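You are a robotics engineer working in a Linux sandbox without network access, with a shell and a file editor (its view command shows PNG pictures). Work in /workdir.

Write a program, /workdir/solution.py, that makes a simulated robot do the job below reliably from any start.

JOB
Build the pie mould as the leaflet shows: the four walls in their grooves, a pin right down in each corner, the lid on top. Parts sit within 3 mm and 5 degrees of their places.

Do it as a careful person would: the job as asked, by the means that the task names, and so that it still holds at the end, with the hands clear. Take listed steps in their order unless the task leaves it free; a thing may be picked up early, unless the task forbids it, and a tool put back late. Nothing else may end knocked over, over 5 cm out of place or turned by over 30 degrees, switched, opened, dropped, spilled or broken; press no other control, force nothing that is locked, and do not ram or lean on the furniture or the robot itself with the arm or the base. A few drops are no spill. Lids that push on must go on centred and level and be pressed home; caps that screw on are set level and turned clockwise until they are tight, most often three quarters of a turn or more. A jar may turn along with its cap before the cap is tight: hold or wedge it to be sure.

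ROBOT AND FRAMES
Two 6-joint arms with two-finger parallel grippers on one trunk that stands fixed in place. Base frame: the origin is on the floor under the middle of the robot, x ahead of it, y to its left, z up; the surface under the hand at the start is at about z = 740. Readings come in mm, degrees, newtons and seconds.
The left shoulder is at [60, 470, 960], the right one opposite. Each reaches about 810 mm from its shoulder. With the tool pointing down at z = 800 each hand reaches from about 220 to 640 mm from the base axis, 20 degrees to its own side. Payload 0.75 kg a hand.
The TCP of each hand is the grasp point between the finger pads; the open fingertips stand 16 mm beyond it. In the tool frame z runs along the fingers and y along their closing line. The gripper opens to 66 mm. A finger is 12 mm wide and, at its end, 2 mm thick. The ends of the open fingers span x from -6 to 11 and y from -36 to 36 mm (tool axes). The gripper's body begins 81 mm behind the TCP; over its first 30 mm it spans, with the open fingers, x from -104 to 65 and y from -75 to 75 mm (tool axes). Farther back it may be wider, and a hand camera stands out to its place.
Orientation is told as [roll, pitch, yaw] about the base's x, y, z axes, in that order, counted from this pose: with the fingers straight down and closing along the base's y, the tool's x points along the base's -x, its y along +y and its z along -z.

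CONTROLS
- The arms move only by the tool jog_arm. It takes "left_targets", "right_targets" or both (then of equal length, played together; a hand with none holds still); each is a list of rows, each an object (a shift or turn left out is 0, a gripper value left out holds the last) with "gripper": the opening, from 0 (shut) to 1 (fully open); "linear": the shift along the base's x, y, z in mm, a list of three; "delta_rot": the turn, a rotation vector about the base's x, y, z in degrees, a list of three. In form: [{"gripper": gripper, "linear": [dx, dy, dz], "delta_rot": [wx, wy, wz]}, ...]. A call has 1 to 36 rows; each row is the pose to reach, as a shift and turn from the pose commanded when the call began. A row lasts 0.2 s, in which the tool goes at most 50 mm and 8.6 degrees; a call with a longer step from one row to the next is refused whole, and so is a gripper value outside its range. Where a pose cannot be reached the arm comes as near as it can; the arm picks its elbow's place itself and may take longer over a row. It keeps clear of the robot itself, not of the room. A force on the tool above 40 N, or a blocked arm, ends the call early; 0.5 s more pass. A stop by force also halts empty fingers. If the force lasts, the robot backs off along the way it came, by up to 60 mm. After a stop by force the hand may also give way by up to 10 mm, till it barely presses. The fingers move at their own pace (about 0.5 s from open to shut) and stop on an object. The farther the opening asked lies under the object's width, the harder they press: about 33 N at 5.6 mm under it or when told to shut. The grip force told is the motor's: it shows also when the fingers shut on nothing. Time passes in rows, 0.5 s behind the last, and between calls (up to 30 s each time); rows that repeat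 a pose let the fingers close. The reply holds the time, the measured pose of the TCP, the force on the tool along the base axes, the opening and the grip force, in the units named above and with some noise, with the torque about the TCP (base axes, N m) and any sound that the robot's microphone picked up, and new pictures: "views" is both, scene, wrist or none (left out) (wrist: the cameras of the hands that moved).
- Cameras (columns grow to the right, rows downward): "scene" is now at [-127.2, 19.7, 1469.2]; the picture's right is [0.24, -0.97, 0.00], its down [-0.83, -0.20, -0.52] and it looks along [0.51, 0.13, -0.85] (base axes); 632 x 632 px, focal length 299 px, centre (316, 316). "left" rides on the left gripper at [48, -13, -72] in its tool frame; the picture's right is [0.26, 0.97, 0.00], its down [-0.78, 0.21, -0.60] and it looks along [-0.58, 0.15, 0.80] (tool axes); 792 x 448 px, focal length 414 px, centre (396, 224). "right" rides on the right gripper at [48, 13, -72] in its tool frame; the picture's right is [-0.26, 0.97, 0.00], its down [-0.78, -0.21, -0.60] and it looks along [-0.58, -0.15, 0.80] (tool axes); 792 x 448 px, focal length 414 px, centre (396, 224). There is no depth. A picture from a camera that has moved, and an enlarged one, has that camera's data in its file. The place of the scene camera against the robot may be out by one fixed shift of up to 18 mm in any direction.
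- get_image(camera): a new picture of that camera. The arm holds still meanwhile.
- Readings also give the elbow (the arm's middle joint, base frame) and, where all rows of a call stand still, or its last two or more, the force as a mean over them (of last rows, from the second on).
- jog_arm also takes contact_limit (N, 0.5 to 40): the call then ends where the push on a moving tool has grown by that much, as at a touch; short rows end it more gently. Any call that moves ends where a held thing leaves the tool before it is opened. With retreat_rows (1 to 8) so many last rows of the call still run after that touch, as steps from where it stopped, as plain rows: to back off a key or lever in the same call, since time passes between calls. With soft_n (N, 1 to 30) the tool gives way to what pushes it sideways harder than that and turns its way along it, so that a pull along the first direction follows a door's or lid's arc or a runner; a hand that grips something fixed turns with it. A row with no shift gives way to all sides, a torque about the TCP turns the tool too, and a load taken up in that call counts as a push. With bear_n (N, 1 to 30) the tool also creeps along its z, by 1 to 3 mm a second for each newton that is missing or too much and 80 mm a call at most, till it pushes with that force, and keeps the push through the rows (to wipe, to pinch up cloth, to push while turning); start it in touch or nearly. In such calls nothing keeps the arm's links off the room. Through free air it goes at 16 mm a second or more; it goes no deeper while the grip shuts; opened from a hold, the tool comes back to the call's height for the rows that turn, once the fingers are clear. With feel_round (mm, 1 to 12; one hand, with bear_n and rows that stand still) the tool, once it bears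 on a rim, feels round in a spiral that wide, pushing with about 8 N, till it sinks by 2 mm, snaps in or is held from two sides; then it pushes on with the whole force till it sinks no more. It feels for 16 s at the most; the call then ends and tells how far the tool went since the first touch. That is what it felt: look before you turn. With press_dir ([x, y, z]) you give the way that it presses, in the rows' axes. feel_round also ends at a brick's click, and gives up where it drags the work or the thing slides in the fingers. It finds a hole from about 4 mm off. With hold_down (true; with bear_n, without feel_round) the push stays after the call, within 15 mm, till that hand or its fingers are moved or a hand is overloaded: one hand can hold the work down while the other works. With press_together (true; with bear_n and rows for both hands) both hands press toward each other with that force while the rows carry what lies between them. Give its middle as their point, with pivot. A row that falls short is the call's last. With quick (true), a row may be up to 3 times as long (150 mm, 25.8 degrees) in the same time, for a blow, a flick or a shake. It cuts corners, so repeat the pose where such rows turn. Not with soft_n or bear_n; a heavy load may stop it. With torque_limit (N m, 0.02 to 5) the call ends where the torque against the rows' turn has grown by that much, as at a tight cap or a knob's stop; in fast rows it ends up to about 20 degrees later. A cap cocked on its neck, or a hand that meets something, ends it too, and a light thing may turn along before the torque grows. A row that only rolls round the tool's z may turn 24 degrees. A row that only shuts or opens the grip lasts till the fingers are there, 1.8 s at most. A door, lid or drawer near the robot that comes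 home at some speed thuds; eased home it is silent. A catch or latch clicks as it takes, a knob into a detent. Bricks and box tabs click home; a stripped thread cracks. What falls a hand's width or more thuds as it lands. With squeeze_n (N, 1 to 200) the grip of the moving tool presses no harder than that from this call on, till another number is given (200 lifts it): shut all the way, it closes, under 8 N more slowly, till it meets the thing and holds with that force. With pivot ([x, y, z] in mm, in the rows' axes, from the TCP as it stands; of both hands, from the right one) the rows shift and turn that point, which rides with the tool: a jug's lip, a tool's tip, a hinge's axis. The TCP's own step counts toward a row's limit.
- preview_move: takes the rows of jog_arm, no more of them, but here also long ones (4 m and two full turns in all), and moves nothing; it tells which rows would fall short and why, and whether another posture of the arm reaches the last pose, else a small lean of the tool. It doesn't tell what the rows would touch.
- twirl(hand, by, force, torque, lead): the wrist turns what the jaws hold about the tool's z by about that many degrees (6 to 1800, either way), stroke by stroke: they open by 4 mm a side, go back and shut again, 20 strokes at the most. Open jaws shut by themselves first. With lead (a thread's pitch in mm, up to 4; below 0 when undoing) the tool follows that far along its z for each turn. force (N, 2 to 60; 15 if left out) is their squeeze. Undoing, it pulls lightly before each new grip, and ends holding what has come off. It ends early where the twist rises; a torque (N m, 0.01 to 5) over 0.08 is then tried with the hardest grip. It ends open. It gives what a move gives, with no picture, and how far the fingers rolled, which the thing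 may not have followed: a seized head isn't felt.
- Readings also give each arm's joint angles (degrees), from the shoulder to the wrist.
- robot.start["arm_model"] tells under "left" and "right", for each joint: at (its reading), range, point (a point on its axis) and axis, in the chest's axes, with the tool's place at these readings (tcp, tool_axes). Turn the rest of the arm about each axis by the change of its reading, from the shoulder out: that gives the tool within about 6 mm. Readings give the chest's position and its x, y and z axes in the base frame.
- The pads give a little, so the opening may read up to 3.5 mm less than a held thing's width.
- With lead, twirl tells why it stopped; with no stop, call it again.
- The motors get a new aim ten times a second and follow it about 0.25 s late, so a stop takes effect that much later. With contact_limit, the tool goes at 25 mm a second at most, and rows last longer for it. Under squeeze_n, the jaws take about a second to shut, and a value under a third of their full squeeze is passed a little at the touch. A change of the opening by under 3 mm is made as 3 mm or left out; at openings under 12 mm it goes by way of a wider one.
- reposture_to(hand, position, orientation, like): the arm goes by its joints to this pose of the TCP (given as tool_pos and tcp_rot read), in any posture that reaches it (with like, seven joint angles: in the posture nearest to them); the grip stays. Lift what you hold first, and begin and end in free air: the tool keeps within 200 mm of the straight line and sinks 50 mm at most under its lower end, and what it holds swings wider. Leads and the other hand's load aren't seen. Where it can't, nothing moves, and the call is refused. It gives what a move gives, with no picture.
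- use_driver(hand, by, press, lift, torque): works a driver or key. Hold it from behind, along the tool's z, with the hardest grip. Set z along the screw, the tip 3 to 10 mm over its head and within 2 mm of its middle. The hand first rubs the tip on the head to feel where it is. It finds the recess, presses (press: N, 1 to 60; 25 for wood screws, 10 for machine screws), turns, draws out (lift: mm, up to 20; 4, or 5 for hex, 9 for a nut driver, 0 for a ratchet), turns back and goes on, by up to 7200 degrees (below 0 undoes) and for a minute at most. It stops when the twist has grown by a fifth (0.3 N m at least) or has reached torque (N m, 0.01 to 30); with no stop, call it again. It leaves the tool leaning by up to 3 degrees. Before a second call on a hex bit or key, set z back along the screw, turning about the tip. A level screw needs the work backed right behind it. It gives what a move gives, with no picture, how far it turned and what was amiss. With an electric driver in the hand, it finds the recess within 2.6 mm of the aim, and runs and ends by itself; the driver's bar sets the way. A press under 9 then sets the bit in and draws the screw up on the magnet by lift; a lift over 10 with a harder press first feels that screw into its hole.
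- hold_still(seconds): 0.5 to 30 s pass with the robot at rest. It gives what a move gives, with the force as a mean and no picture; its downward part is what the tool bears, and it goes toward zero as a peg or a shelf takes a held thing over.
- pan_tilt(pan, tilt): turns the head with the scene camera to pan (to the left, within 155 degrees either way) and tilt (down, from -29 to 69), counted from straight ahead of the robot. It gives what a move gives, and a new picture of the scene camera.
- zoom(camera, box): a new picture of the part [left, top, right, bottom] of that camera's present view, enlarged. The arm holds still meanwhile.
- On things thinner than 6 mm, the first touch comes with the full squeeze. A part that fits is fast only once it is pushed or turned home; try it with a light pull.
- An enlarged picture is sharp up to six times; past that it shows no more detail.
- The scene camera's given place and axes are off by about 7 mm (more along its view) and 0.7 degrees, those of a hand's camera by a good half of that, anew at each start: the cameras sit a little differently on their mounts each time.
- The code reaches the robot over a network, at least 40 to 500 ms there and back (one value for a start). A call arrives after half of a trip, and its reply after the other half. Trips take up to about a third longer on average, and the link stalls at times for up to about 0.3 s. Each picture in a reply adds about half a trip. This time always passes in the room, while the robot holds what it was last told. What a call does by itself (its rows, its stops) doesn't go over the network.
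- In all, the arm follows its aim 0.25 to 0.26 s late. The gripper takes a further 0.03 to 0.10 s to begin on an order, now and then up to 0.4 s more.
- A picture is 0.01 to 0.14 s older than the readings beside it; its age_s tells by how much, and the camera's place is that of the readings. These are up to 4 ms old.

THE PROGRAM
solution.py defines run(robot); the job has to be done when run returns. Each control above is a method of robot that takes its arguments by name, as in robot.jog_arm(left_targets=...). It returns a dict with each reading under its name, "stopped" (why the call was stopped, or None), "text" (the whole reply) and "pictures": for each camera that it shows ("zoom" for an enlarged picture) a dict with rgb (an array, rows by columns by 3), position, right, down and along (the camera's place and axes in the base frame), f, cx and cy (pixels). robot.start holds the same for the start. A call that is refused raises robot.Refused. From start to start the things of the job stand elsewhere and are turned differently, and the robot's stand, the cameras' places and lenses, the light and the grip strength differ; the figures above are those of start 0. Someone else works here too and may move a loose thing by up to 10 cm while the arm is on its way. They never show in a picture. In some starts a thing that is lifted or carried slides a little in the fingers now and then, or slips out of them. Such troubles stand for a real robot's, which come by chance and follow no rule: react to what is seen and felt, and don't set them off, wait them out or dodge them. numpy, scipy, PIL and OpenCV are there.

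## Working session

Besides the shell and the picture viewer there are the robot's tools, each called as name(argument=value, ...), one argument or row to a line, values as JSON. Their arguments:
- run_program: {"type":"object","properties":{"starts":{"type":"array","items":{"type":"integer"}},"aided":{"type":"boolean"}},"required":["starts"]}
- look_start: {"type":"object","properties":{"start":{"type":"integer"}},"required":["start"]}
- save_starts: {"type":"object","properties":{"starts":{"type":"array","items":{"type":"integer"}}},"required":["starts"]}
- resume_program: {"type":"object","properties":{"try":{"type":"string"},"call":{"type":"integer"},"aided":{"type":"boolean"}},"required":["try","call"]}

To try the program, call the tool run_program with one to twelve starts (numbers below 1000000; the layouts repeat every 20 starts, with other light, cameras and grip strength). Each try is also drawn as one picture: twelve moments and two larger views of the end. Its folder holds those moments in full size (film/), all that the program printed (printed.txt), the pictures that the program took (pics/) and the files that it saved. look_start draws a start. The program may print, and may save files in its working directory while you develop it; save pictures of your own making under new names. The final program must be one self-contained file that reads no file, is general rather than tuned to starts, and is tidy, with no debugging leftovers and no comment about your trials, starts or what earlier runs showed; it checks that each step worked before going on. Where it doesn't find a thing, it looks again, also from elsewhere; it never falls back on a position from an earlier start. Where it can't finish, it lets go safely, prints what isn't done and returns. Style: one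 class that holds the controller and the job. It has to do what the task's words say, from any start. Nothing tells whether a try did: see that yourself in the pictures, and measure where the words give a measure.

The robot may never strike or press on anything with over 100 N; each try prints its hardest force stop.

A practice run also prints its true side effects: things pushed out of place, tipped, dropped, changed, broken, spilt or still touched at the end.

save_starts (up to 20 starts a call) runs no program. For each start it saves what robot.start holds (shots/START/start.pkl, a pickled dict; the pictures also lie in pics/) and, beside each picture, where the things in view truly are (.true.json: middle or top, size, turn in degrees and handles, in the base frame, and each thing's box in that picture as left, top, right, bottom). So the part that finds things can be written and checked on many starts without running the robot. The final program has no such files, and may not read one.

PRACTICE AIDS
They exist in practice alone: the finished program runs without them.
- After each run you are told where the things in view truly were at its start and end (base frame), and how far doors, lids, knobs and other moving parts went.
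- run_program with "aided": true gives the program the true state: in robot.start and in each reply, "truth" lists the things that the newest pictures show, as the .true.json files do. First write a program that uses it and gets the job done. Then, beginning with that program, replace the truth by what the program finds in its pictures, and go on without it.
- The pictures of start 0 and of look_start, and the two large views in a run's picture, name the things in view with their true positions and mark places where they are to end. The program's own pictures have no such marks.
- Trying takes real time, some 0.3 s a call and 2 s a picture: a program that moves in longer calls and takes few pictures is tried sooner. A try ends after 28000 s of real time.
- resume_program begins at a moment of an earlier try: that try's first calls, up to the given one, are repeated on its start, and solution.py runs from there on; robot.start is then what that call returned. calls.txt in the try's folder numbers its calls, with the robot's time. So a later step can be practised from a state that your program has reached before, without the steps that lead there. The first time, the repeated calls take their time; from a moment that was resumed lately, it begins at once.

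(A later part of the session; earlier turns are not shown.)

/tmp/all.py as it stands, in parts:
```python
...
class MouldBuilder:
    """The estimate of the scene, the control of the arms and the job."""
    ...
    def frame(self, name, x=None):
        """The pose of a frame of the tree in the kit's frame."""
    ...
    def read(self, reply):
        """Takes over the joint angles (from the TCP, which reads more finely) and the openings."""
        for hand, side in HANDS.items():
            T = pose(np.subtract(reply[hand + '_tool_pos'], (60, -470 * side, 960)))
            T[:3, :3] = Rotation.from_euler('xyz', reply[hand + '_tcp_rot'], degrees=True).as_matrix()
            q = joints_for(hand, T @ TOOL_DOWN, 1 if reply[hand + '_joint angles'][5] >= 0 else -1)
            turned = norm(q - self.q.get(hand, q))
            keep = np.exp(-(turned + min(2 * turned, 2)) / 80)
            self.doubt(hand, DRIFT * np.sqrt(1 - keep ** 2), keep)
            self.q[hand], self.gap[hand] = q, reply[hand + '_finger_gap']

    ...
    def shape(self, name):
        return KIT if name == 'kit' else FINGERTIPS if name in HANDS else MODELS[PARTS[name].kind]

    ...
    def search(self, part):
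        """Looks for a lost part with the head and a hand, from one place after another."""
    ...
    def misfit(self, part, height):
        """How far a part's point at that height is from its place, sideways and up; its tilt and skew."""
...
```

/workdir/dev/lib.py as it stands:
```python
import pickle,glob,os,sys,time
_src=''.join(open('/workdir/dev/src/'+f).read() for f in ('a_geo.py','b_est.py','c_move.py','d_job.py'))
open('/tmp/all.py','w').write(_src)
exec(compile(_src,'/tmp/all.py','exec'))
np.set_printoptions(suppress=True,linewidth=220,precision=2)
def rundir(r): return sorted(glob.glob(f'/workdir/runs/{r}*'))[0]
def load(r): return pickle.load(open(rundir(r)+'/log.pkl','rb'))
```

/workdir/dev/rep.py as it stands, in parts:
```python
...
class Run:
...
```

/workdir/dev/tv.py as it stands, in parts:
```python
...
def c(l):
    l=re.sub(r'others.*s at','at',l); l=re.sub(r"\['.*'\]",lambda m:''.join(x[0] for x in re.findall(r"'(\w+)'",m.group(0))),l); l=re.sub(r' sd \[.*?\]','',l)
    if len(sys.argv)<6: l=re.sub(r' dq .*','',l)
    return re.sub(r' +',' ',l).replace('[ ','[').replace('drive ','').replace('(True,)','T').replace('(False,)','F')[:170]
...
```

```bash
cd /workdir/runs/016_start50; python3 - <<'EOF'
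from PIL import Image
ims=[Image.open(f'film/{n}.png') for n in ('08_218s','10_334s')]
print(ims[0].size)
w,h=ims[0].size
o=Image.new('RGB',(2*w,h)); o.paste(ims[0],(0,0)); o.paste(ims[1],(w,0)); o.save('/tmp/m.png')
EOF
ls pics | head -30
```

```text
(640, 400)
000_left.json
000_left.png
000_right.json
000_right.png
000_scene.json
000_scene.png
001_scene.json
001_scene.png
002_zoom.json
002_zoom.png
009_left.json
009_left.png
013_left.json
013_left.png
016_left.json
016_left.png
023_left.json
023_left.png
029_right.json
029_right.png
032_right.json
032_right.png
035_right.json
035_right.png
037_right.json
037_right.png
045_zoom.json
045_zoom.png
046_right.json
046_right.png
```

```bash
cd /workdir/dev; cat > t_dbg.py <<'EOF'
from lib import *
import re
for d in sorted(glob.glob('/workdir/runs/01[236]_*')):
    try: L=pickle.load(open(d+'/log.pkl','rb'))
    except Exception: continue
    k=0
    for e in L['log']:
        r=e['reply']
        for l in r['text'].split('\n'):
            if 'out of reach' in l:
                h=l.split()[0]; k+=1
                if k<4: print(d[-11:],e['n'],r[h+'_tool_pos'],r[h+'_joint angles'],l[l.find('can:')+4:][:230]); keys=[k for k in r if 'reach' in k]
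print(keys)
EOF
python3 t_dbg.py
```

```text
016_start41 11 [205.6, 275.4, 852.6] [59.7, -3.1, 0.0, 138.3, -10.5, 49.0, -25.4]  row 20 (row 20: the arm would meet the robot's body; short by 3.0 mm and 3.0 degrees)
016_start41 18 [427.6, 29.8, 886.8] [50.5, 26.3, 0.0, 103.3, -136.9, 1.4, -100.6]  row 5 (row 5: the arm can't take that pose from this posture; short by 3.0 mm and 5.0 degrees)
016_start50 114 [271.5, -90.2, 882.6] [88.7, 62.5, 0.0, 56.1, -86.3, 85.3, 32.6]  row 4 (row 4: the arm would meet the robot's body; short by 3.0 mm and 0.0 degrees)
016_start50 115 [271.6, -89.8, 882.8] [88.7, 62.4, 0.0, 56.2, -86.2, 85.4, 32.6]  row 1 (row 1: the arm would meet the robot's body; short by 27.0 mm and 2.0 degrees)
016_start50 116 [292.5, -52.7, 975.1] [86.2, 43.5, 0.0, 75.6, -89.5, 81.5, 40.8]  row 11 (row 11: the arm would meet the other arm; short by 39.0 mm and 5.0 degrees)
016_start51 97 [192.0, 41.1, 903.7] [93.0, 36.4, 0.0, 112.3, -122.5, 70.0, 68.4]  row 21 (row 21: the arm would meet the robot's body; short by 9.0 mm and 1.0 degrees)
['right hand out of reach, approached as far as the arm can']
```

View /tmp/m.png

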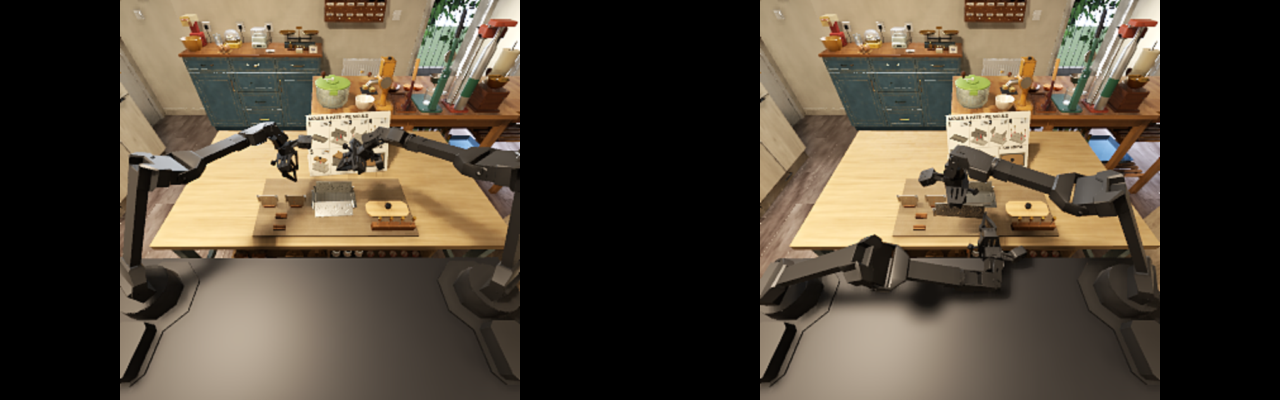

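```bash
cd /workdir; cp solution.py /tmp/sol_016.py; cat > solution.py <<'EOF'
import numpy as np, re
def run(robot):
    s=robot.start; p0=np.array(s['left_tool_pos'])
    print(p0,s['left_tcp_rot'])
    def probe(pts,rot=(0,0,0)):
        rows=[{'linear':(np.array(p)-p0).tolist(),'delta_rot':list(rot)} for p in pts]
        try: r=robot.preview_move(left_targets=rows)
        except robot.Refused as e: return 'refused '+str(e)
        t=r['text']; m=re.search(r'row (\d+)',t)
        return (pts[int(m.group(1))-1] if m else None), t[:220].replace('\n',' ')
    for y in (100,):
        for x in (0,60,100,130,150,170,190,210,230):
            print(x,y,probe([(x,y,z) for z in range(1040,690,-10)]))
    for z in (840,800,760,700):
        print('in',z,probe([(300,100,1000)]+[(x,100,z) for x in range(300,130,-5)]))
    for z in (960,920,880,840,800):
        print('level',z,probe([(450,100,1000)]+[(x,100,z) for x in range(500,160,-10)],(0,-90,0)))
    for y in (250,350,470):
        for z in (850,780): print('in',y,z,probe([(350,y,1000)]+[(x,y,z) for x in range(350,10,-10)]))
EOF
```

```text
(no output)
```

run_program(
  starts=[0],
)

```text
start 0: the program ran to its end; ended at 2 s after 24 calls; force stops 0; side effects: none; picture: runs/017_start0/film.png
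truly, at the start (base frame, mm): long mould wall middle [245.0, 365.0, 788.0], turned -90.0 degrees; short mould wall middle [365.0, 425.0, 788.0], turned -90.0 degrees; long mould wall middle [305.0, 365.0, 788.0], turned -90.0 degrees; short mould wall middle [365.0, 303.0, 788.0], turned -90.0 degrees; corner pin middle [244.0, -40.0, 792.0], turned -90.0 degrees; corner pin middle [244.0, -85.0, 792.0], turned -90.0 degrees; corner pin middle [244.0, -131.0, 792.0], turned -90.0 degrees; corner pin middle [244.0, -175.0, 792.0], turned -90.0 degrees; wooden mould lid middle [340.0, -105.0, 773.0], turned -90.0 degrees; mould board middle [380.0, 130.0, 761.0], turned -90.0 degrees; mould base middle [410.0, 130.0, 759.0], turned -90.0 degrees
truly, at the end (base frame, mm): long mould wall middle [245.0, 365.0, 788.0], turned -90.0 degrees; short mould wall middle [365.0, 425.0, 788.0], turned -90.0 degrees; long mould wall middle [305.0, 365.0, 788.0], turned -90.0 degrees; short mould wall middle [365.0, 303.0, 788.0], turned -90.0 degrees; corner pin middle [244.0, -40.0, 792.0], turned -90.0 degrees; corner pin middle [244.0, -85.0, 792.0], turned -90.0 degrees; corner pin middle [244.0, -131.0, 792.0], turned -90.0 degrees; corner pin middle [244.0, -175.0, 792.0], turned -90.0 degrees; wooden mould lid middle [340.0, -105.0, 773.0], turned -90.0 degrees; mould board middle [380.0, 130.0, 761.0], turned -90.0 degrees; mould base middle [410.0, 130.0, 759.0], turned -90.0 degrees
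 the robot's body; short by 5.0 mm and 0.0 degrees; no clear posture reaches the last pose from here)")
in 700 ((235, 100, 700), "left hand would fall short: row 15, 16, 17, 18, 19, 20, 21, 22, 23, 24, 25, 26, 27, 28, 29, 30, 31, 32, 33, 34, 35 (row 15: the arm would meet the robot's body; short by 7.0 mm and 0.0 degrees; no clear posture reaches t")
level 960 (None, 'every row is in reach')
level 920 (None, 'every row is in reach')
level 880 ((260, 100, 880), "left hand would fall short: row 26, 27, 28, 29, 30, 31, 32, 33, 34, 35 (row 26: the arm would meet the robot's body; short by 9.0 mm and 0.0 degrees; no clear posture reaches the last pose from here; it does with the too")
level 840 ((390, 100, 840), "left hand would fall short: row 13, 14, 15, 16, 17, 18, 19, 20, 21, 22, 23, 24, 25, 26, 27, 28, 29, 30, 31, 32, 33, 34, 35 (row 13: the arm would meet the robot's body; short by 5.0 mm and 0.0 degrees; no clear posture r")
level 800 ((390, 100, 800), "left hand would fall short: row 13, 14, 15, 16, 17, 18, 19, 20, 21, 22, 23, 24, 25, 26, 27, 28, 29, 30, 31, 32, 33, 34, 35 (row 13: the arm would meet the robot's body; short by 13.0 mm and 0.0 degrees; no clear posture ")
in 250 850 (None, 'every row is in reach')
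in 250 780 ((200, 250, 780), "left hand would fall short: row 17, 18, 19, 20, 21, 22, 23, 24, 25, 26, 27, 28, 29, 30, 31, 32, 33, 34, 35 (row 17: the arm would meet the robot's body; short by 5.0 mm and 0.0 degrees; no clear posture reaches the last ")
in 350 850 ((160, 350, 850), "left hand would fall short: row 21, 22, 23, 24, 25, 26, 27, 28, 29, 30, 31, 32, 33, 34, 35 (row 21: the arm would meet the robot's body; short by 7.0 mm and 0.0 degrees; no clear posture reaches the last pose from here)")
in 350 780 ((200, 350, 780), "left hand would fall short: row 17, 18, 19, 20, 21, 22, 23, 24, 25, 26, 27, 28, 29, 30, 31, 32, 33, 34, 35 (row 17: the arm would meet the robot's body; short by 5.0 mm and 0.0 degrees; no clear posture reaches the last ")
in 470 850 ((180, 470, 850), "left hand would fall short: row 19, 20, 21, 22, 23, 24, 25, 26, 27, 28, 29, 30, 31, 32, 33, 34, 35 (row 19: the arm would meet the robot's body; short by 7.0 mm and 0.0 degrees; no clear posture reaches the last pose fro")
in 470 780 ((220, 470, 780), "left hand would fall short: row 15, 16, 17, 18, 19, 20, 21, 22, 23, 24, 25, 26, 27, 28, 29, 30, 31, 32, 33, 34, 35 (row 15: the arm would meet the robot's body; short by 11.0 mm and 0.0 degrees; no clear posture reaches ")
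```

```bash
cd /workdir; cp /tmp/sol_016.py solution.py; cut -c1-60 runs/017_start0/printed.txt | head -16
```

```text
[ 386.4  376.8 1021.6] [0.2, 1.2, -0.1]
0 100 ((0, 100, 840), "left hand would fall short: row 21, 2
60 100 ((60, 100, 840), "left hand would fall short: row 21,
100 100 ((100, 100, 840), "left hand would fall short: row 2
130 100 ((130, 100, 840), "left hand would fall short: row 2
150 100 ((150, 100, 840), "left hand would fall short: row 2
170 100 ((170, 100, 840), "left hand would fall short: row 2
190 100 ((190, 100, 810), "left hand would fall short: row 2
210 100 ((210, 100, 750), "left hand would fall short: row 3
230 100 ((230, 100, 750), "left hand would fall short: row 3
in 840 ((180, 100, 840), "left hand would fall short: row 26
in 800 ((190, 100, 800), "left hand would fall short: row 24
in 760 ((200, 100, 760), "left hand would fall short: row 22
in 700 ((235, 100, 700), "left hand would fall short: row 15
level 960 (None, 'every row is in reach')
level 920 (None, 'every row is in reach')
```

```bash
cd /workdir/dev; grep -n "work_on\|straighten\|raised\|set_down\|BAD" ../runs/016_start57/trace.txt | cut -c1-200 | head -50
```

```text
42:[26 95s] work_on far long wall
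104:[60 168s] work_on near long wall
166:[92 229s] work_on left short wall
195:[105 266s]   insert raised RuntimeError('INJECTED drop of the left short wall at [-31.4 288.3 160.5]')
196:[105 266s]  work_on raised RuntimeError('INJECTED drop of the left short wall at [-31.4 288.3 160.5]')
202:[109 273s] work_on left short wall
223:[113 282s] work_on left short wall
264:[133 346s]      fit#82 ['right133'] kit 10 BAD q 0.00 n 0 m -inf chi 0 others [] 0.0s 
283:[144 371s]    fit#86 ['right144'] kit 10 BAD q 0.00 n 0 m -inf chi 0 others [] 0.0s 
367:[194 470s] work_on right short wall
434:[231 548s] work_on far left pin
502:[267 621s] work_on near long wall
533:[280 657s]   insert raised RuntimeError('the left hand has no room at its goal')
534:[280 657s]  work_on raised RuntimeError('the left hand has no room at its goal')
538:[282 659s] work_on near long wall
548:[282 659s]   insert raised RuntimeError('the left hand has no room at its goal')
549:[282 659s]  work_on raised RuntimeError('the left hand has no room at its goal')
553:[284 661s] work_on near long wall
563:[284 661s]   insert raised RuntimeError('the left hand has no room at its goal')
564:[284 661s]  work_on raised RuntimeError('the left hand has no room at its goal')
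568:[286 663s] work_on near long wall
578:[286 663s]   insert raised RuntimeError('the left hand has no room at its goal')
579:[286 663s]  work_on raised RuntimeError('the left hand has no room at its goal')
583:[288 665s] work_on near long wall
584:[288 665s]  set_down near long wall
590:[292 678s] work_on near long wall
609:[296 683s] work_on near long wall
637:[305 714s]   insert raised RuntimeError('the left hand has no room at its goal')
638:[305 714s]  work_on raised RuntimeError('the left hand has no room at its goal')
642:[307 715s] work_on near long wall
652:[307 715s]   insert raised RuntimeError('the left hand has no room at its goal')
653:[307 715s]  work_on raised RuntimeError('the left hand has no room at its goal')
657:[309 717s] work_on near long wall
667:[309 717s]   insert raised RuntimeError('the left hand has no room at its goal')
668:[309 717s]  work_on raised RuntimeError('the left hand has no room at its goal')
672:[311 719s] work_on near long wall
682:[311 719s]   insert raised RuntimeError('the left hand has no room at its goal')
683:[311 719s]  work_on raised RuntimeError('the left hand has no room at its goal')
687:[313 721s] work_on near long wall
688:[313 721s]  set_down near long wall
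694:[317 731s] work_on near long wall
713:[322 742s] work_on near long wall
741:[332 782s]   insert raised RuntimeError('the left hand has no room at its goal')
742:[332 782s]  work_on raised RuntimeError('the left hand has no room at its goal')
746:[334 784s] work_on near long wall
756:[334 784s]   insert raised RuntimeError('the left hand has no room at its goal')
757:[334 784s]  work_on raised RuntimeError('the left hand has no room at its goal')
759:[334 784s]  set_down near long wall
```

```bash
cd /workdir/dev; sed -n 395,504p ../runs/016_start57/trace.txt | grep -v "kit .* OK\| grip \| locate \|gap" | sed 's/others.*s at/at/; s/ sd \[[^]]*\]//; s/ dq .*//; s/  */ /g' | cut -c1-190
```

```text
[207 517s] drive left rows 51 () at [ -1.2 -108.4 97.2] miss [-0.7 -0.4 1.7]
[210 517s] fit#124 ['scene208', 'right209', 'left210'] right short wall 1 OK q 1.58 n 275 m 269 chi 2 at [ -1.6 -108.4 37.9] turn [ 0.4 -0.3 0.2] | err [ 0.2 -0.7 -0.1] tilt 0.5/0 yaw 0.0
[211 522s] drive left rows 7 (True,) at [ -0.6 -97.2 78.3] miss [-1.7 2.6 -6.2]
[212 524s] drive left rows 4 (True,) at [ 1.1 -99.1 82.9] miss [-0.2 0.7 -1.7]
[213 526s] drive left rows 5 (True,) at [ 0.2 -90.7 77.3] miss [-1. -0.9 -5.2]
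[214 528s] drive left rows 4 (True,) at [ 0.7 -89.6 80.2] miss [-0.6 0.2 -2.4]
[215 530s] drive left rows 3 (True,) at [ 0.9 -89.9 81.3] miss [-0.3 -0.1 -1.3]
[218 530s] fit#128 ['scene216', 'right217', 'left218'] right short wall 1 OK q 1.53 n 268 m 248 chi 2 at [ -0.1 -89.8 20.6] turn [ 0.4 -0.5 0.1] | err [-0.4 -1. 0.6] tilt 0.6/0 yaw 0.0
[219 536s] drive left rows 8 (False,) at [ 1.9 -90. 68.3] miss [ 0.1 -0.4 0.1]
[220 538s] drive left rows 4 (False,) at [ 1.6 -90.2 65.1] miss [-0.2 -0.5 2.9]
[222 540s] withdraw left
[223 543s] drive left rows 4 (True,) at [ 1.8 -84.7 62. ] miss [ 0.1 -0.1 -2.1]
[224 544s] drive left rows 3 (True,) at [ 2.1 -87. 66.8] miss [ 0.3 -0.3 2.7]
[225 548s] drive left rows 9 (True,) at [ 1.9 -87.4 102.8] miss [-0.2 -0.3 1. ]
[228 548s] fit#132 ['scene226', 'right227', 'left228'] right short wall 1 OK q 1.55 n 280 m 265 chi 4 at [ 1.3 -89.1 3.9] turn [ 0.7 -0.2 -0.1] | err [ 0.2 0.5 -0.1] tilt 0.7/0 yaw 0.0
[231 548s] review
[231 548s] fit#136 ['scene229', 'right230', 'left231'] base 1 OK q 1.78 n 497 m 589 chi 0 at [-0.2 -0. 0. ] turn [0. 0. 0.1] | err [-0.2 -0. 0. ] tilt 0.0/0 yaw -90.0
[231 548s] fit#137 ['scene229', 'right230', 'left231'] far long wall 1 OK q 1.87 n 245 m 310 chi 2 at [40. 0.6 3.3] turn [ 0. 0.5 -0.1] | err [ 0.3 0.6 -0.7] tilt 0.5/0 yaw 90.0
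[231 548s] fit#138 ['scene229', 'right230', 'left231'] near long wall 1 OK q 1.22 n 113 m 67 chi 4 at [-40.4 -1.3 5.5] turn [-0. 3.6 -0.2] | err [ 1.8 -1.3 1.4] tilt 3.6/0 yaw -90.0
[231 548s] work_on far left pin
[231 548s] fetch far left pin
[231 548s] plan far left pin
[231 548s] watch right far left pin
[232 556s] drive right rows 7 () at [-138.9 -301.9 321.7] miss [0.1 0.4 0.5]
[232 556s] pick left far left pin
[232 556s] reach left far left pin
[235 568s] drive left rows 39 () at [-167.5 -171. 121.8] miss [-0.4 0.5 2.6]
[237 568s] fit#141 ['scene236', 'left237'] far left pin 1 OK q 1.59 n 58 m 57 chi 0 at [-165.7 -170.1 0.3] turn [-0.7 -0.4] | err [-0.3 -0.4 0.3] tilt 0.9/1 yaw -90.0
[239 574s] drive left rows 7 (True,) at [-166.9 -170.7 99.8] miss [0.2 0.1 0.6]
[240 577s] drive left rows 8 (True,) at [-167.9 -170.5 74.9] miss [-1.2 0.2 0.7]
[242 581s] drive left rows 8 (False,) at [-165.4 -171.6 105.3] miss [ 0.7 -1.3 -0.1]
[242 581s] back_off left
[243 584s] drive left rows 8 (False,) at [-164.3 -172.2 131.1] miss [ 1.1 -0.6 0.8]
[243 584s] insert far left pin
[243 584s] watch right far left pin
[244 587s] drive right rows 7 () at [-112.6 -245.3 268.6] miss [ 0.4 0.7 -1.4]
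[244 587s] mouth far left pin
[246 587s] fit#144 ['scene245', 'right246'] left short wall 1 OK q 1.57 n 148 m 144 chi 0 at [ 0.5 90.1 4.1] turn [ -0.3 0.2 -179.5] | err [-0.3 0.1 0.1] tilt 0.2/0 yaw 0.0
[247 595s] drive left rows 25 () at [ 40.8 91.7 172.4] miss [ 0.2 1.2 -0.5]
[249 595s] fit#147 ['scene248', 'right249'] far left pin 1 OK q 1.74 n 105 m 119 chi 0 at [41.5 90.8 97.9] turn [-0.3 0.2] | err [ 0.3 -0.1 -0.1] tilt 0.4/1 yaw -59.0
[250 599s] drive left rows 6 (True,) at [ 39.8 92.3 160.1] miss [-0.4 1.5 1.6]
[251 600s] drive left rows 2 (True,) at [ 41.3 91.9 158.5] miss [ 1. 1.1 -0. ]
[252 602s] drive left rows 2 (True,) at [ 40.1 90.1 159.8] miss [-0.1 -0.7 1.3]
[254 602s] fit#150 ['scene253', 'right254'] far left pin 1 OK q 1.74 n 101 m 115 chi 0 at [40.5 89.8 85.6] turn [-0. -0.1] | err [ 0.5 -0.2 -0.4] tilt 0.1/0 yaw -59.0
[255 606s] drive left rows 9 (False,) at [ 40.4 91.3 144.1] miss [ 0.1 0.6 -0.1]
[256 609s] drive left rows 4 (False,) at [ 39.5 91.9 137.1] miss [-0.7 1.2 -1.1]
[257 612s] drive left rows 13 (False,) at [ 39.8 90.6 102.2] miss [-0.5 -0. -2. ]
[258 616s] drive left rows 8 (False,) at [41.6 90.1 85.9] miss [ 1.3 -0.5 2.6]
[260 618s] withdraw left
[261 621s] drive left rows 9 (True,) at [ 42.1 88.8 121.1] miss [ 0.1 -0.5 -0.1]
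[264 621s] fit#154 ['scene262', 'right263', 'left264'] far left pin 1 OK q 1.51 n 101 m 91 chi 2 at [40.8 89.3 11.4] turn [-0.5 0.4] | err [ 0.5 -0.5 -0.6] tilt 0.6/0 yaw -55.0
[267 621s] review
[267 621s] fit#158 ['scene265', 'right266', 'left267'] base 1 OK q 1.66 n 1606 m 1702 chi 5 at [-0.1 -0.1 0. ] turn [0. 0. 0.1] | err [-0.1 -0.1 0. ] tilt 0.0/0 yaw -90.0
[267 621s] fit#159 ['scene265', 'right266', 'left267'] right short wall 1 OK q 1.60 n 322 m 322 chi 0 at [ 0.9 -89.3 4. ] turn [ 0.8 -0.1 -0.3] | err [-0.2 0.1 -0. ] tilt 0.8/0 yaw 0.0
[267 621s] work_on near long wall
[267 621s] fetch near long wall
[267 621s] plan near long wall
```

```bash
cd /workdir/dev; cat > t_dbg.py <<'EOF'
from lib import *
L=load('016_start57')
for i in range(128,160):
    f=L['fits'][i]; b=MouldBuilder.__new__(MouldBuilder); vars(b).update(f['state'])
    k=b.block['near long wall']
    print(i,f['names'][0],b.frame('near long wall')[:3,3],b.misfit('near long wall',0),b.misfit('near long wall',36),np.sqrt(np.diag(b.P)[k]))
EOF
python3 t_dbg.py | awk 'NR%3==1'; cat > mo.py <<'EOF'
"""mo.py RUN fitnos... -> /tmp/m.png montage of overlays"""
import sys,glob,cv2,numpy as np
d=glob.glob('/workdir/runs/'+sys.argv[1])[0]
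ims=[cv2.imread(f) for n in sys.argv[2:] for f in sorted(glob.glob(f'{d}/ov_{int(n):03d}_*.jpg'))]
H=448
ims=[cv2.resize(im,(im.shape[1]*H//im.shape[0],H),interpolation=cv2.INTER_AREA) for im in ims]
rows=[[]]
for im in ims:
    if sum(i.shape[1] for i in rows[-1])+im.shape[1]>1600: rows.append([])
    rows[-1].append(im)
rows=[np.hstack(r) for r in rows]; W=max(r.shape[1] for r in rows)
cv2.imwrite('/tmp/m.png',np.vstack([np.pad(r,((0,0),(0,W-r.shape[1]),(0,0))) for r in rows]))
EOF
python3 mo.py 016_start57 138
```

```text
128 right short wall [-40.11  -0.65   4.08] [0.68 0.08 0.13 0.2 ] [0.72 0.08 0.13 0.2 ] [0.14 0.12 0.13 0.08 0.12 0.05]
131 kit [-40.16  -0.71   4.15] [0.73 0.15 0.14 0.18] [0.74 0.15 0.14 0.18] [0.12 0.11 0.12 0.07 0.11 0.04]
134 kit [-40.16  -0.75   4.13] [0.77 0.13 0.14 0.18] [0.78 0.13 0.14 0.18] [0.12 0.11 0.12 0.07 0.11 0.04]
137 far long wall [-40.18  -0.74   4.11] [0.68 0.11 0.15 0.11] [0.71 0.11 0.15 0.11] [0.12 0.11 0.12 0.07 0.11 0.04]
140 kit [-40.44  -1.34   5.47] [1.24 1.47 3.56 0.3 ] [2.33 1.4  3.56 0.3 ] [0.62 0.28 0.6  0.33 0.54 0.35]
143 kit [-40.02  -1.59   5.06] [1.51 1.06 3.68 0.65] [2.84 0.99 3.68 0.65] [0.49 0.24 0.54 0.28 0.45 0.28]
146 kit [-41.32  -2.08   6.72] [2.3  2.72 2.55 0.17] [1.99 2.68 2.55 0.17] [0.2  0.16 0.22 0.14 0.2  0.08]
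149 kit [-41.33  -2.1    6.49] [2.35 2.49 2.65 0.19] [1.96 2.45 2.65 0.19] [0.18 0.13 0.19 0.12 0.18 0.07]
152 kit [-41.41  -2.13   6.32] [2.4  2.32 2.76 0.21] [1.96 2.27 2.76 0.21] [0.17 0.11 0.17 0.11 0.17 0.07]
155 kit [-41.49  -2.14   6.67] [2.46 2.67 2.64 0.13] [1.96 2.63 2.64 0.13] [0.14 0.11 0.1  0.1  0.12 0.05]
158 base [-41.46  -2.1    6.65] [2.42 2.65 2.61 0.12] [1.92 2.61 2.61 0.12] [0.11 0.1  0.08 0.08 0.1  0.04]
```

View /tmp/m.png

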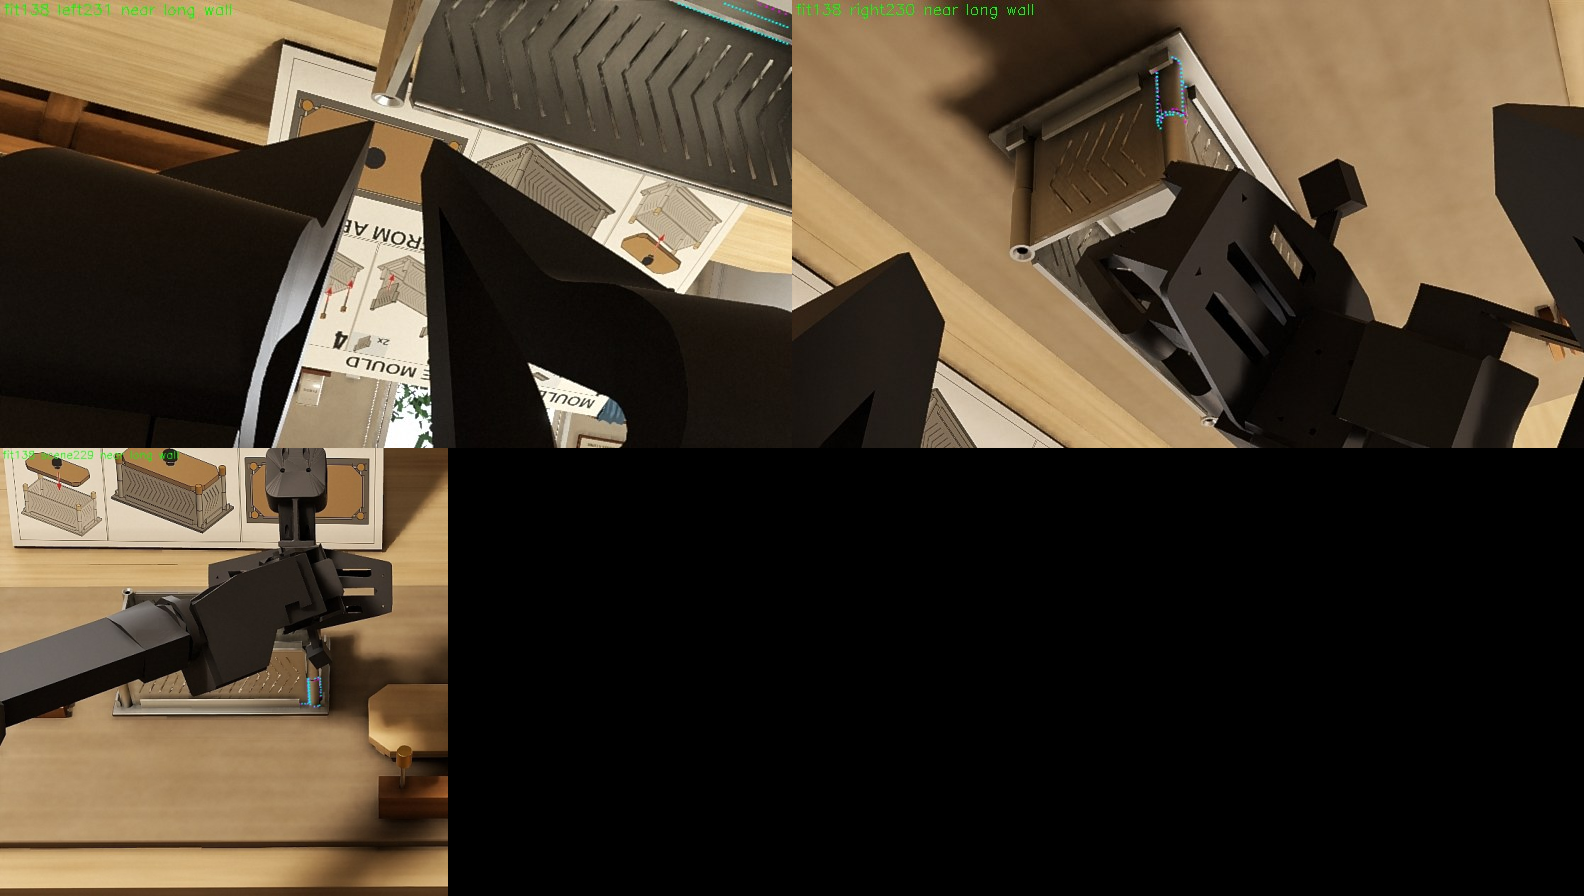

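```bash
cd /workdir/dev; for s in 40 44 46 51; do echo == $s; grep -n "work_on\b\|raised\|set_down\|] *fit.*\(pin\|short wall\) 1 " ../runs/016_start$s/trace.txt | grep -v "work_on raised\|fetch raised" | sed 's/others.*s at/at/; s/ sd \[[^]]*\]//; s/  */ /g' | cut -c1-200 | awk '/INJECTED/{n++} n>=('$([ $s = 40 ] && echo 1 || echo 2)')' | head -14; done
```

```text
== 40
191:[99 251s] insert raised RuntimeError('INJECTED drop of the left short wall at [ -1.8 108.5 137.5]')
198:[103 258s] work_on left short wall
218:[110 278s] fit#65 ['scene109'] left short wall 1 OK q 1.36 n 111 m 84 chi 1 at [123.5 84.3 55.6] turn [98.9 73.3 4. ] | err [152.9 -55.8 13. ] tilt 123.0/52 yaw -3.0
219:[110 278s] fit#66 ['scene109'] left short wall 1 BAD q 0.88 n 148 m 41 chi 1 at [76.1 55.7 1. ] turn [-32.9 32.9 -85.6] | err [110.2 -61.3 4.8] tilt 42.0/52 yaw -3.0
220:[110 278s] fit#67 ['scene109'] left short wall 1 OK q 0.99 n 121 m 47 chi 0 at [65.4 57.1 11. ] turn [26.2 36.8 70.2] | err [ 99.5 -59.3 14.7] tilt 42.2/52 yaw -3.0
221:[110 278s] fit#68 ['scene109'] left short wall 1 BAD q 0.49 n 107 m -12 chi 0 at [113. 240.5 83.7] turn [ 82.7 137.7 -28. ] | err [125.8 107.9 28.4] tilt 154.0/52 yaw -3.0
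222:[110 278s] fit#69 ['scene109'] left short wall 1 BAD q 0.60 n 169 m -1 chi 1 at [ 39.8 220.5 18.9] turn [ -9.7 42. -43.9] | err [108.5 43.4 9.7] tilt 42.0/0 yaw -90.0
223:[110 278s] fit#70 ['scene109'] left short wall 1 BAD q 0.88 n 31 m 3 chi 9 at [ 48.8 217.6 8. ] turn [26.3 36.2 68.6] | err [117.9 44.6 -1.3] tilt 42.0/0 yaw -90.0
224:[110 278s] fit#71 ['scene109'] left short wall 1 BAD q 0.49 n 71 m -15 chi 10 at [ 36.1 209.8 21.8] turn [ -3. 42.3 -26.7] | err [104.8 32.6 12.6] tilt 42.0/0 yaw -90.0
225:[110 278s] fit#72 ['scene109'] left short wall 1 OK q 0.98 n 123 m 46 chi 2 at [54.1 57.8 22.5] turn [-16.2 42.3 -44.5] | err [ 89.1 -60.3 25.4] tilt 44.1/52 yaw -3.0
226:[110 278s] fit#73 ['left110'] left short wall 1 BAD q 0.13 n 14 m -7 chi 0 at [-114.4 129.3 1.5] turn [ -0. 108.3 -143.8] | err [-104.4 -22.3 -11.6] tilt 74.0/52 yaw -3.0
227:[110 278s] fit#74 ['left110'] left short wall 1 OK q 1.19 n 51 m 15 chi 22 at [117.2 159.9 52.5] turn [47.3 61.8 56.4] | err [161.7 40.3 39.4] tilt 74.0/52 yaw -3.0
228:[110 278s] fit#75 ['left110'] left short wall 1 BAD q 0.22 n 57 m -22 chi 0 at [-111.6 133.3 11.5] turn [ 73.4 11.6 -15.4] | err [-66.6 -74.3 -14.6] tilt 74.0/0 yaw -90.0
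229:[110 278s] fit#76 ['left110'] left short wall 1 BAD q 0.07 n 28 m -15 chi 0 at [-117.8 133.6 11.5] turn [ 15.7 99.2 -131.7] | err [-72.8 -74. -14.6] tilt 74.0/0 yaw -90.0
== 44
700:[362 884s] insert raised RuntimeError('INJECTED drop of the far right pin at [-135.4 -235.7 105. ]')
707:[366 891s] work_on far right pin
727:[375 922s] fit#240 ['scene374'] far right pin 1 BAD q 0.00 n 0 m -inf chi 0 at [ -60.3 -377.9 47.8] turn [ 0. 48.6] | err [ -21.3 -252.9 -25.4] tilt 122.0/1 yaw 119.0
728:[375 922s] fit#241 ['scene374'] far right pin 1 BAD q 0.00 n 0 m -inf chi 0 at [ -30.1 -396.3 6.4] turn [-19.6 53.8] | err [ -4.8 -267.7 -45.6] tilt 90.0/1 yaw 119.0
729:[375 922s] fit#242 ['scene374'] far right pin 1 BAD q 0.00 n 0 m -inf chi 0 at [ -71.2 -375.6 63.7] turn [13.1 36. ] | err [ -23.1 -259.5 -18. ] tilt 138.0/1 yaw 119.0
730:[375 922s] fit#243 ['scene374'] far right pin 1 BAD q 0.00 n 0 m -inf chi 0 at [ -46.4 -388.1 28.2] turn [-9.6 54.2] | err [ -14. -259.3 -34.8] tilt 106.0/1 yaw 119.0
731:[375 922s] fit#244 ['scene374'] far right pin 1 BAD q 0.00 n 0 m -inf chi 0 at [ -55.6 -324.5 6.4] turn [ 19.6 -53.8] | err [ -3. -271.1 -45.6] tilt 90.0/1 yaw 119.0
732:[375 922s] fit#245 ['scene374'] far right pin 1 BAD q 0.00 n 0 m -inf chi 0 at [ -51.2 -377.4 28.2] turn [ 0. 55.1] | err [ -12.2 -247.9 -34.8] tilt 106.0/1 yaw 119.0
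733:[375 922s] fit#246 ['scene374'] far right pin 1 BAD q 0.00 n 0 m -inf chi 0 at [ -52.4 -323.1 0.8] turn [ 9.6 -54.2] | err [ -6.7 -270. -40.2] tilt 74.0/1 yaw 119.0
734:[375 922s] fit#247 ['scene374'] far right pin 1 BAD q 0.00 n 0 m -inf chi 0 at [ -51.2 -325.4 0.5] turn [ 0. -48.6] | err [ -12.2 -268.3 -30.3] tilt 58.0/1 yaw 119.0
735:[375 922s] fit#248 ['right375'] far right pin 1 BAD q 0.78 n 50 m 8 chi 1 at [-238.6 -235.8 0.8] turn [ 9.6 54.2] | err [-192.9 -106.9 -40.2] tilt 74.0/1 yaw 119.0
736:[375 922s] fit#249 ['right375'] far right pin 1 OK q 1.20 n 44 m 26 chi 0 at [-151.8 -267. 1.1] turn [ -0. -55.4] | err [-112.8 -214.7 -40.7] tilt 75.2/1 yaw 119.0
737:[375 922s] fit#250 ['right375'] far right pin 1 BAD q 0.57 n 48 m -1 chi 0 at [-241.8 -235.4 0.5] turn [16.6 45.7] | err [-191.2 -112.5 -30.3] tilt 58.0/1 yaw 119.0
738:[375 922s] fit#251 ['right375'] far right pin 1 BAD q 0.59 n 40 m -1 chi 1 at [-239.5 -230.4 0.4] turn [19.2 33.2] | err [-187.1 -116.2 -21.9] tilt 42.0/1 yaw 119.0
== 46
550:[287 678s] insert raised RuntimeError('INJECTED drop of the near right pin at [-139.6 -278.2 99.1]')
557:[291 685s] work_on near right pin
568:[295 691s] fit#178 ['scene294', 'right295'] near right pin 1 OK q 1.56 n 53 m 51 chi 0 at [-138.6 -283.5 -1.5] turn [-1.3 56.9] | err [ 0.5 0.2 -1.9] tilt 83.4/86 yaw -153.0
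575:[295 691s] fit#181 ['scene294', 'right295'] right short wall 1 OK q 1.58 n 101 m 98 chi 0 at [ 0.8 -89. 4.2] turn [0.8 0.4 0.2] | err [0.1 0.5 0.2] tilt 0.9/0 yaw 0.0
577:[295 691s] fit#182 ['scene294', 'right295'] near left pin 1 OK q 1.48 n 60 m 53 chi 0 at [-165.2 -215.7 -0.2] turn [-0.9 -0.8] | err [ 0.2 -0.3 -0.2] tilt 1.2/2 yaw -90.0
579:[295 691s] fit#183 ['scene294', 'right295'] far right pin 1 OK q 1.64 n 57 m 59 chi 0 at [-165.5 -260.8 -0.4] turn [-0.5 -0.9] | err [ 0.1 -0.4 -0.4] tilt 1.0/2 yaw -90.0
582:[295 691s] work_on near right pin
585:[295 691s] plan raised RuntimeError('no hand can bring the near right pin to its place')
591:[297 704s] work_on near right pin
602:[301 714s] fit#187 ['scene300', 'right301'] near right pin 1 OK q 1.47 n 55 m 48 chi 0 at [-138.9 -283.7 -2. ] turn [-0.6 56.9] | err [ 0.6 0.1 -2.5] tilt 83.5/86 yaw -153.0
609:[301 714s] fit#190 ['scene300', 'right301'] right short wall 1 OK q 1.56 n 101 m 97 chi 0 at [ 0.8 -89.1 4.3] turn [ 0.7 0.3 -0. ] | err [0. 0.4 0.3] tilt 0.8/0 yaw 0.0
611:[301 714s] fit#191 ['scene300', 'right301'] near left pin 1 OK q 1.53 n 62 m 58 chi 0 at [-164.9 -215.5 0.7] turn [-1.5 -1. ] | err [ 0.1 -0.2 0.7] tilt 1.8/2 yaw -90.0
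613:[301 714s] fit#192 ['scene300', 'right301'] far right pin 1 OK q 1.56 n 61 m 59 chi 0 at [-165.3 -260.4 0.4] turn [-1.1 -1.2] | err [-0.1 -0.2 0.4] tilt 1.6/2 yaw -90.0
616:[301 714s] work_on near right pin
== 51
649:[348 851s] insert raised RuntimeError('INJECTED drop of the near left pin at [-36.9 88. 168.6]')
656:[352 859s] work_on near left pin
677:[361 887s] fit#210 ['scene360'] near left pin 1 OK q 1.18 n 22 m 13 chi 0 at [-38.4 143.1 2. ] turn [-11.7 54.2] | err [-14.6 101.9 -41. ] tilt 75.4/11 yaw -78.0
678:[361 887s] fit#211 ['scene360'] near left pin 1 OK q 1.49 n 46 m 41 chi 0 at [-57.4 -42.5 8. ] turn [ 0. 57.3] | err [-25.4 -81.5 -45. ] tilt 89.9/11 yaw -78.0
679:[361 887s] fit#212 ['scene360'] near left pin 1 OK q 1.35 n 51 m 34 chi 7 at [-51.4 -26.2 -0.5] turn [ -7.5 -55.8] | err [-16.6 23.8 -45. ] tilt 79.2/0 yaw 60.0
680:[361 887s] fit#213 ['scene360'] near left pin 1 OK q 1.42 n 51 m 42 chi 0 at [-56.5 -73.4 6.9] turn [-0. 57.3] | err [-16.5 55.6 -45.2] tilt 90.1/0 yaw 60.0
681:[361 887s] fit#214 ['scene360'] near left pin 1 BAD q 0.05 n 6 m -3 chi 0 at [-13.5 204.6 0.3] turn [-24.7 4.4] | err [ 1.3 128.7 -16.8] tilt 26.0/11 yaw -78.0
682:[361 887s] fit#215 ['scene360'] near left pin 1 BAD q 0.62 n 9 m 0 chi 0 at [-37.3 142.5 6.4] turn [ 0. 57.3] | err [ -5.3 103.5 -46.6] tilt 90.0/11 yaw -78.0
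683:[361 887s] fit#216 ['scene360'] near left pin 1 OK q 1.58 n 47 m 46 chi 0 at [-55.6 27.8 5.2] turn [ 0. -57.3] | err [-15.6 76.8 -46.9] tilt 90.1/0 yaw 60.0
684:[361 887s] fit#217 ['scene360'] near left pin 1 OK q 1.50 n 51 m 43 chi 4 at [-68.2 -27.1 21.4] turn [ 11.5 -54.4] | err [-20.2 23.9 -40.3] tilt 104.1/0 yaw 60.0
685:[361 887s] fit#218 ['left361'] near left pin 1 BAD q 0.08 n 12 m -6 chi 0 at [ 54.5 198.4 47.8] turn [-37.2 -31.2] | err [-11.4 86.6 -25.4] tilt 122.0/0 yaw -108.0
686:[361 887s] fit#219 ['left361'] near left pin 1 BAD q 0.00 n 0 m -inf chi 0 at [ 91.1 195.8 28.2] turn [-47.7 -27.5] | err [ 17.8 86.6 -34.8] tilt 106.0/0 yaw -108.0
687:[361 887s] fit#220 ['left361'] near left pin 1 BAD q 0.00 n 0 m -inf chi 0 at [ 25.4 162. 0.5] turn [42.1 24.3] | err [ 14.8 89. -30.3] tilt 58.0/0 yaw -108.0
688:[361 887s] fit#221 ['left361'] near left pin 1 BAD q 0.00 n 0 m -inf chi 0 at [ 24.7 161. 0.8] turn [51.8 18.8] | err [ 20.8 84.1 -40.2] tilt 74.0/0 yaw -108.0
```

```bash
cd /workdir/dev; cat > pv.py <<'EOF'
"""pv.py RUN:n ... -> /tmp/m.png montage of the pictures of those calls"""
import sys,glob,cv2,numpy as np
from rep import Run
ims=[]
for a in sys.argv[1:]:
    r,ns=a.split(':'); R=Run(r)
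    for n in ns.split(','):
        im=cv2.imread(R.pics[int(n)][0]); cv2.putText(im,f'{r} {n}',(3,16),0,.6,(0,255,0),2); ims.append(im)
H=448
ims=[cv2.resize(im,(im.shape[1]*H//im.shape[0],H),interpolation=cv2.INTER_AREA) for im in ims]
rows=[[]]
for im in ims:
    if sum(i.shape[1] for i in rows[-1])+im.shape[1]>1300: rows.append([])
    rows[-1].append(im)
rows=[np.hstack(r) for r in rows]; W=max(r.shape[1] for r in rows)
cv2.imwrite('/tmp/m.png',np.vstack([np.pad(r,((0,0),(0,W-r.shape[1]),(0,0))) for r in rows]))
EOF
python3 pv.py 016_start40:109,110 016_start44:374,375 016_start46:294,295 016_start51:360,361
```

```text
(no output)
```

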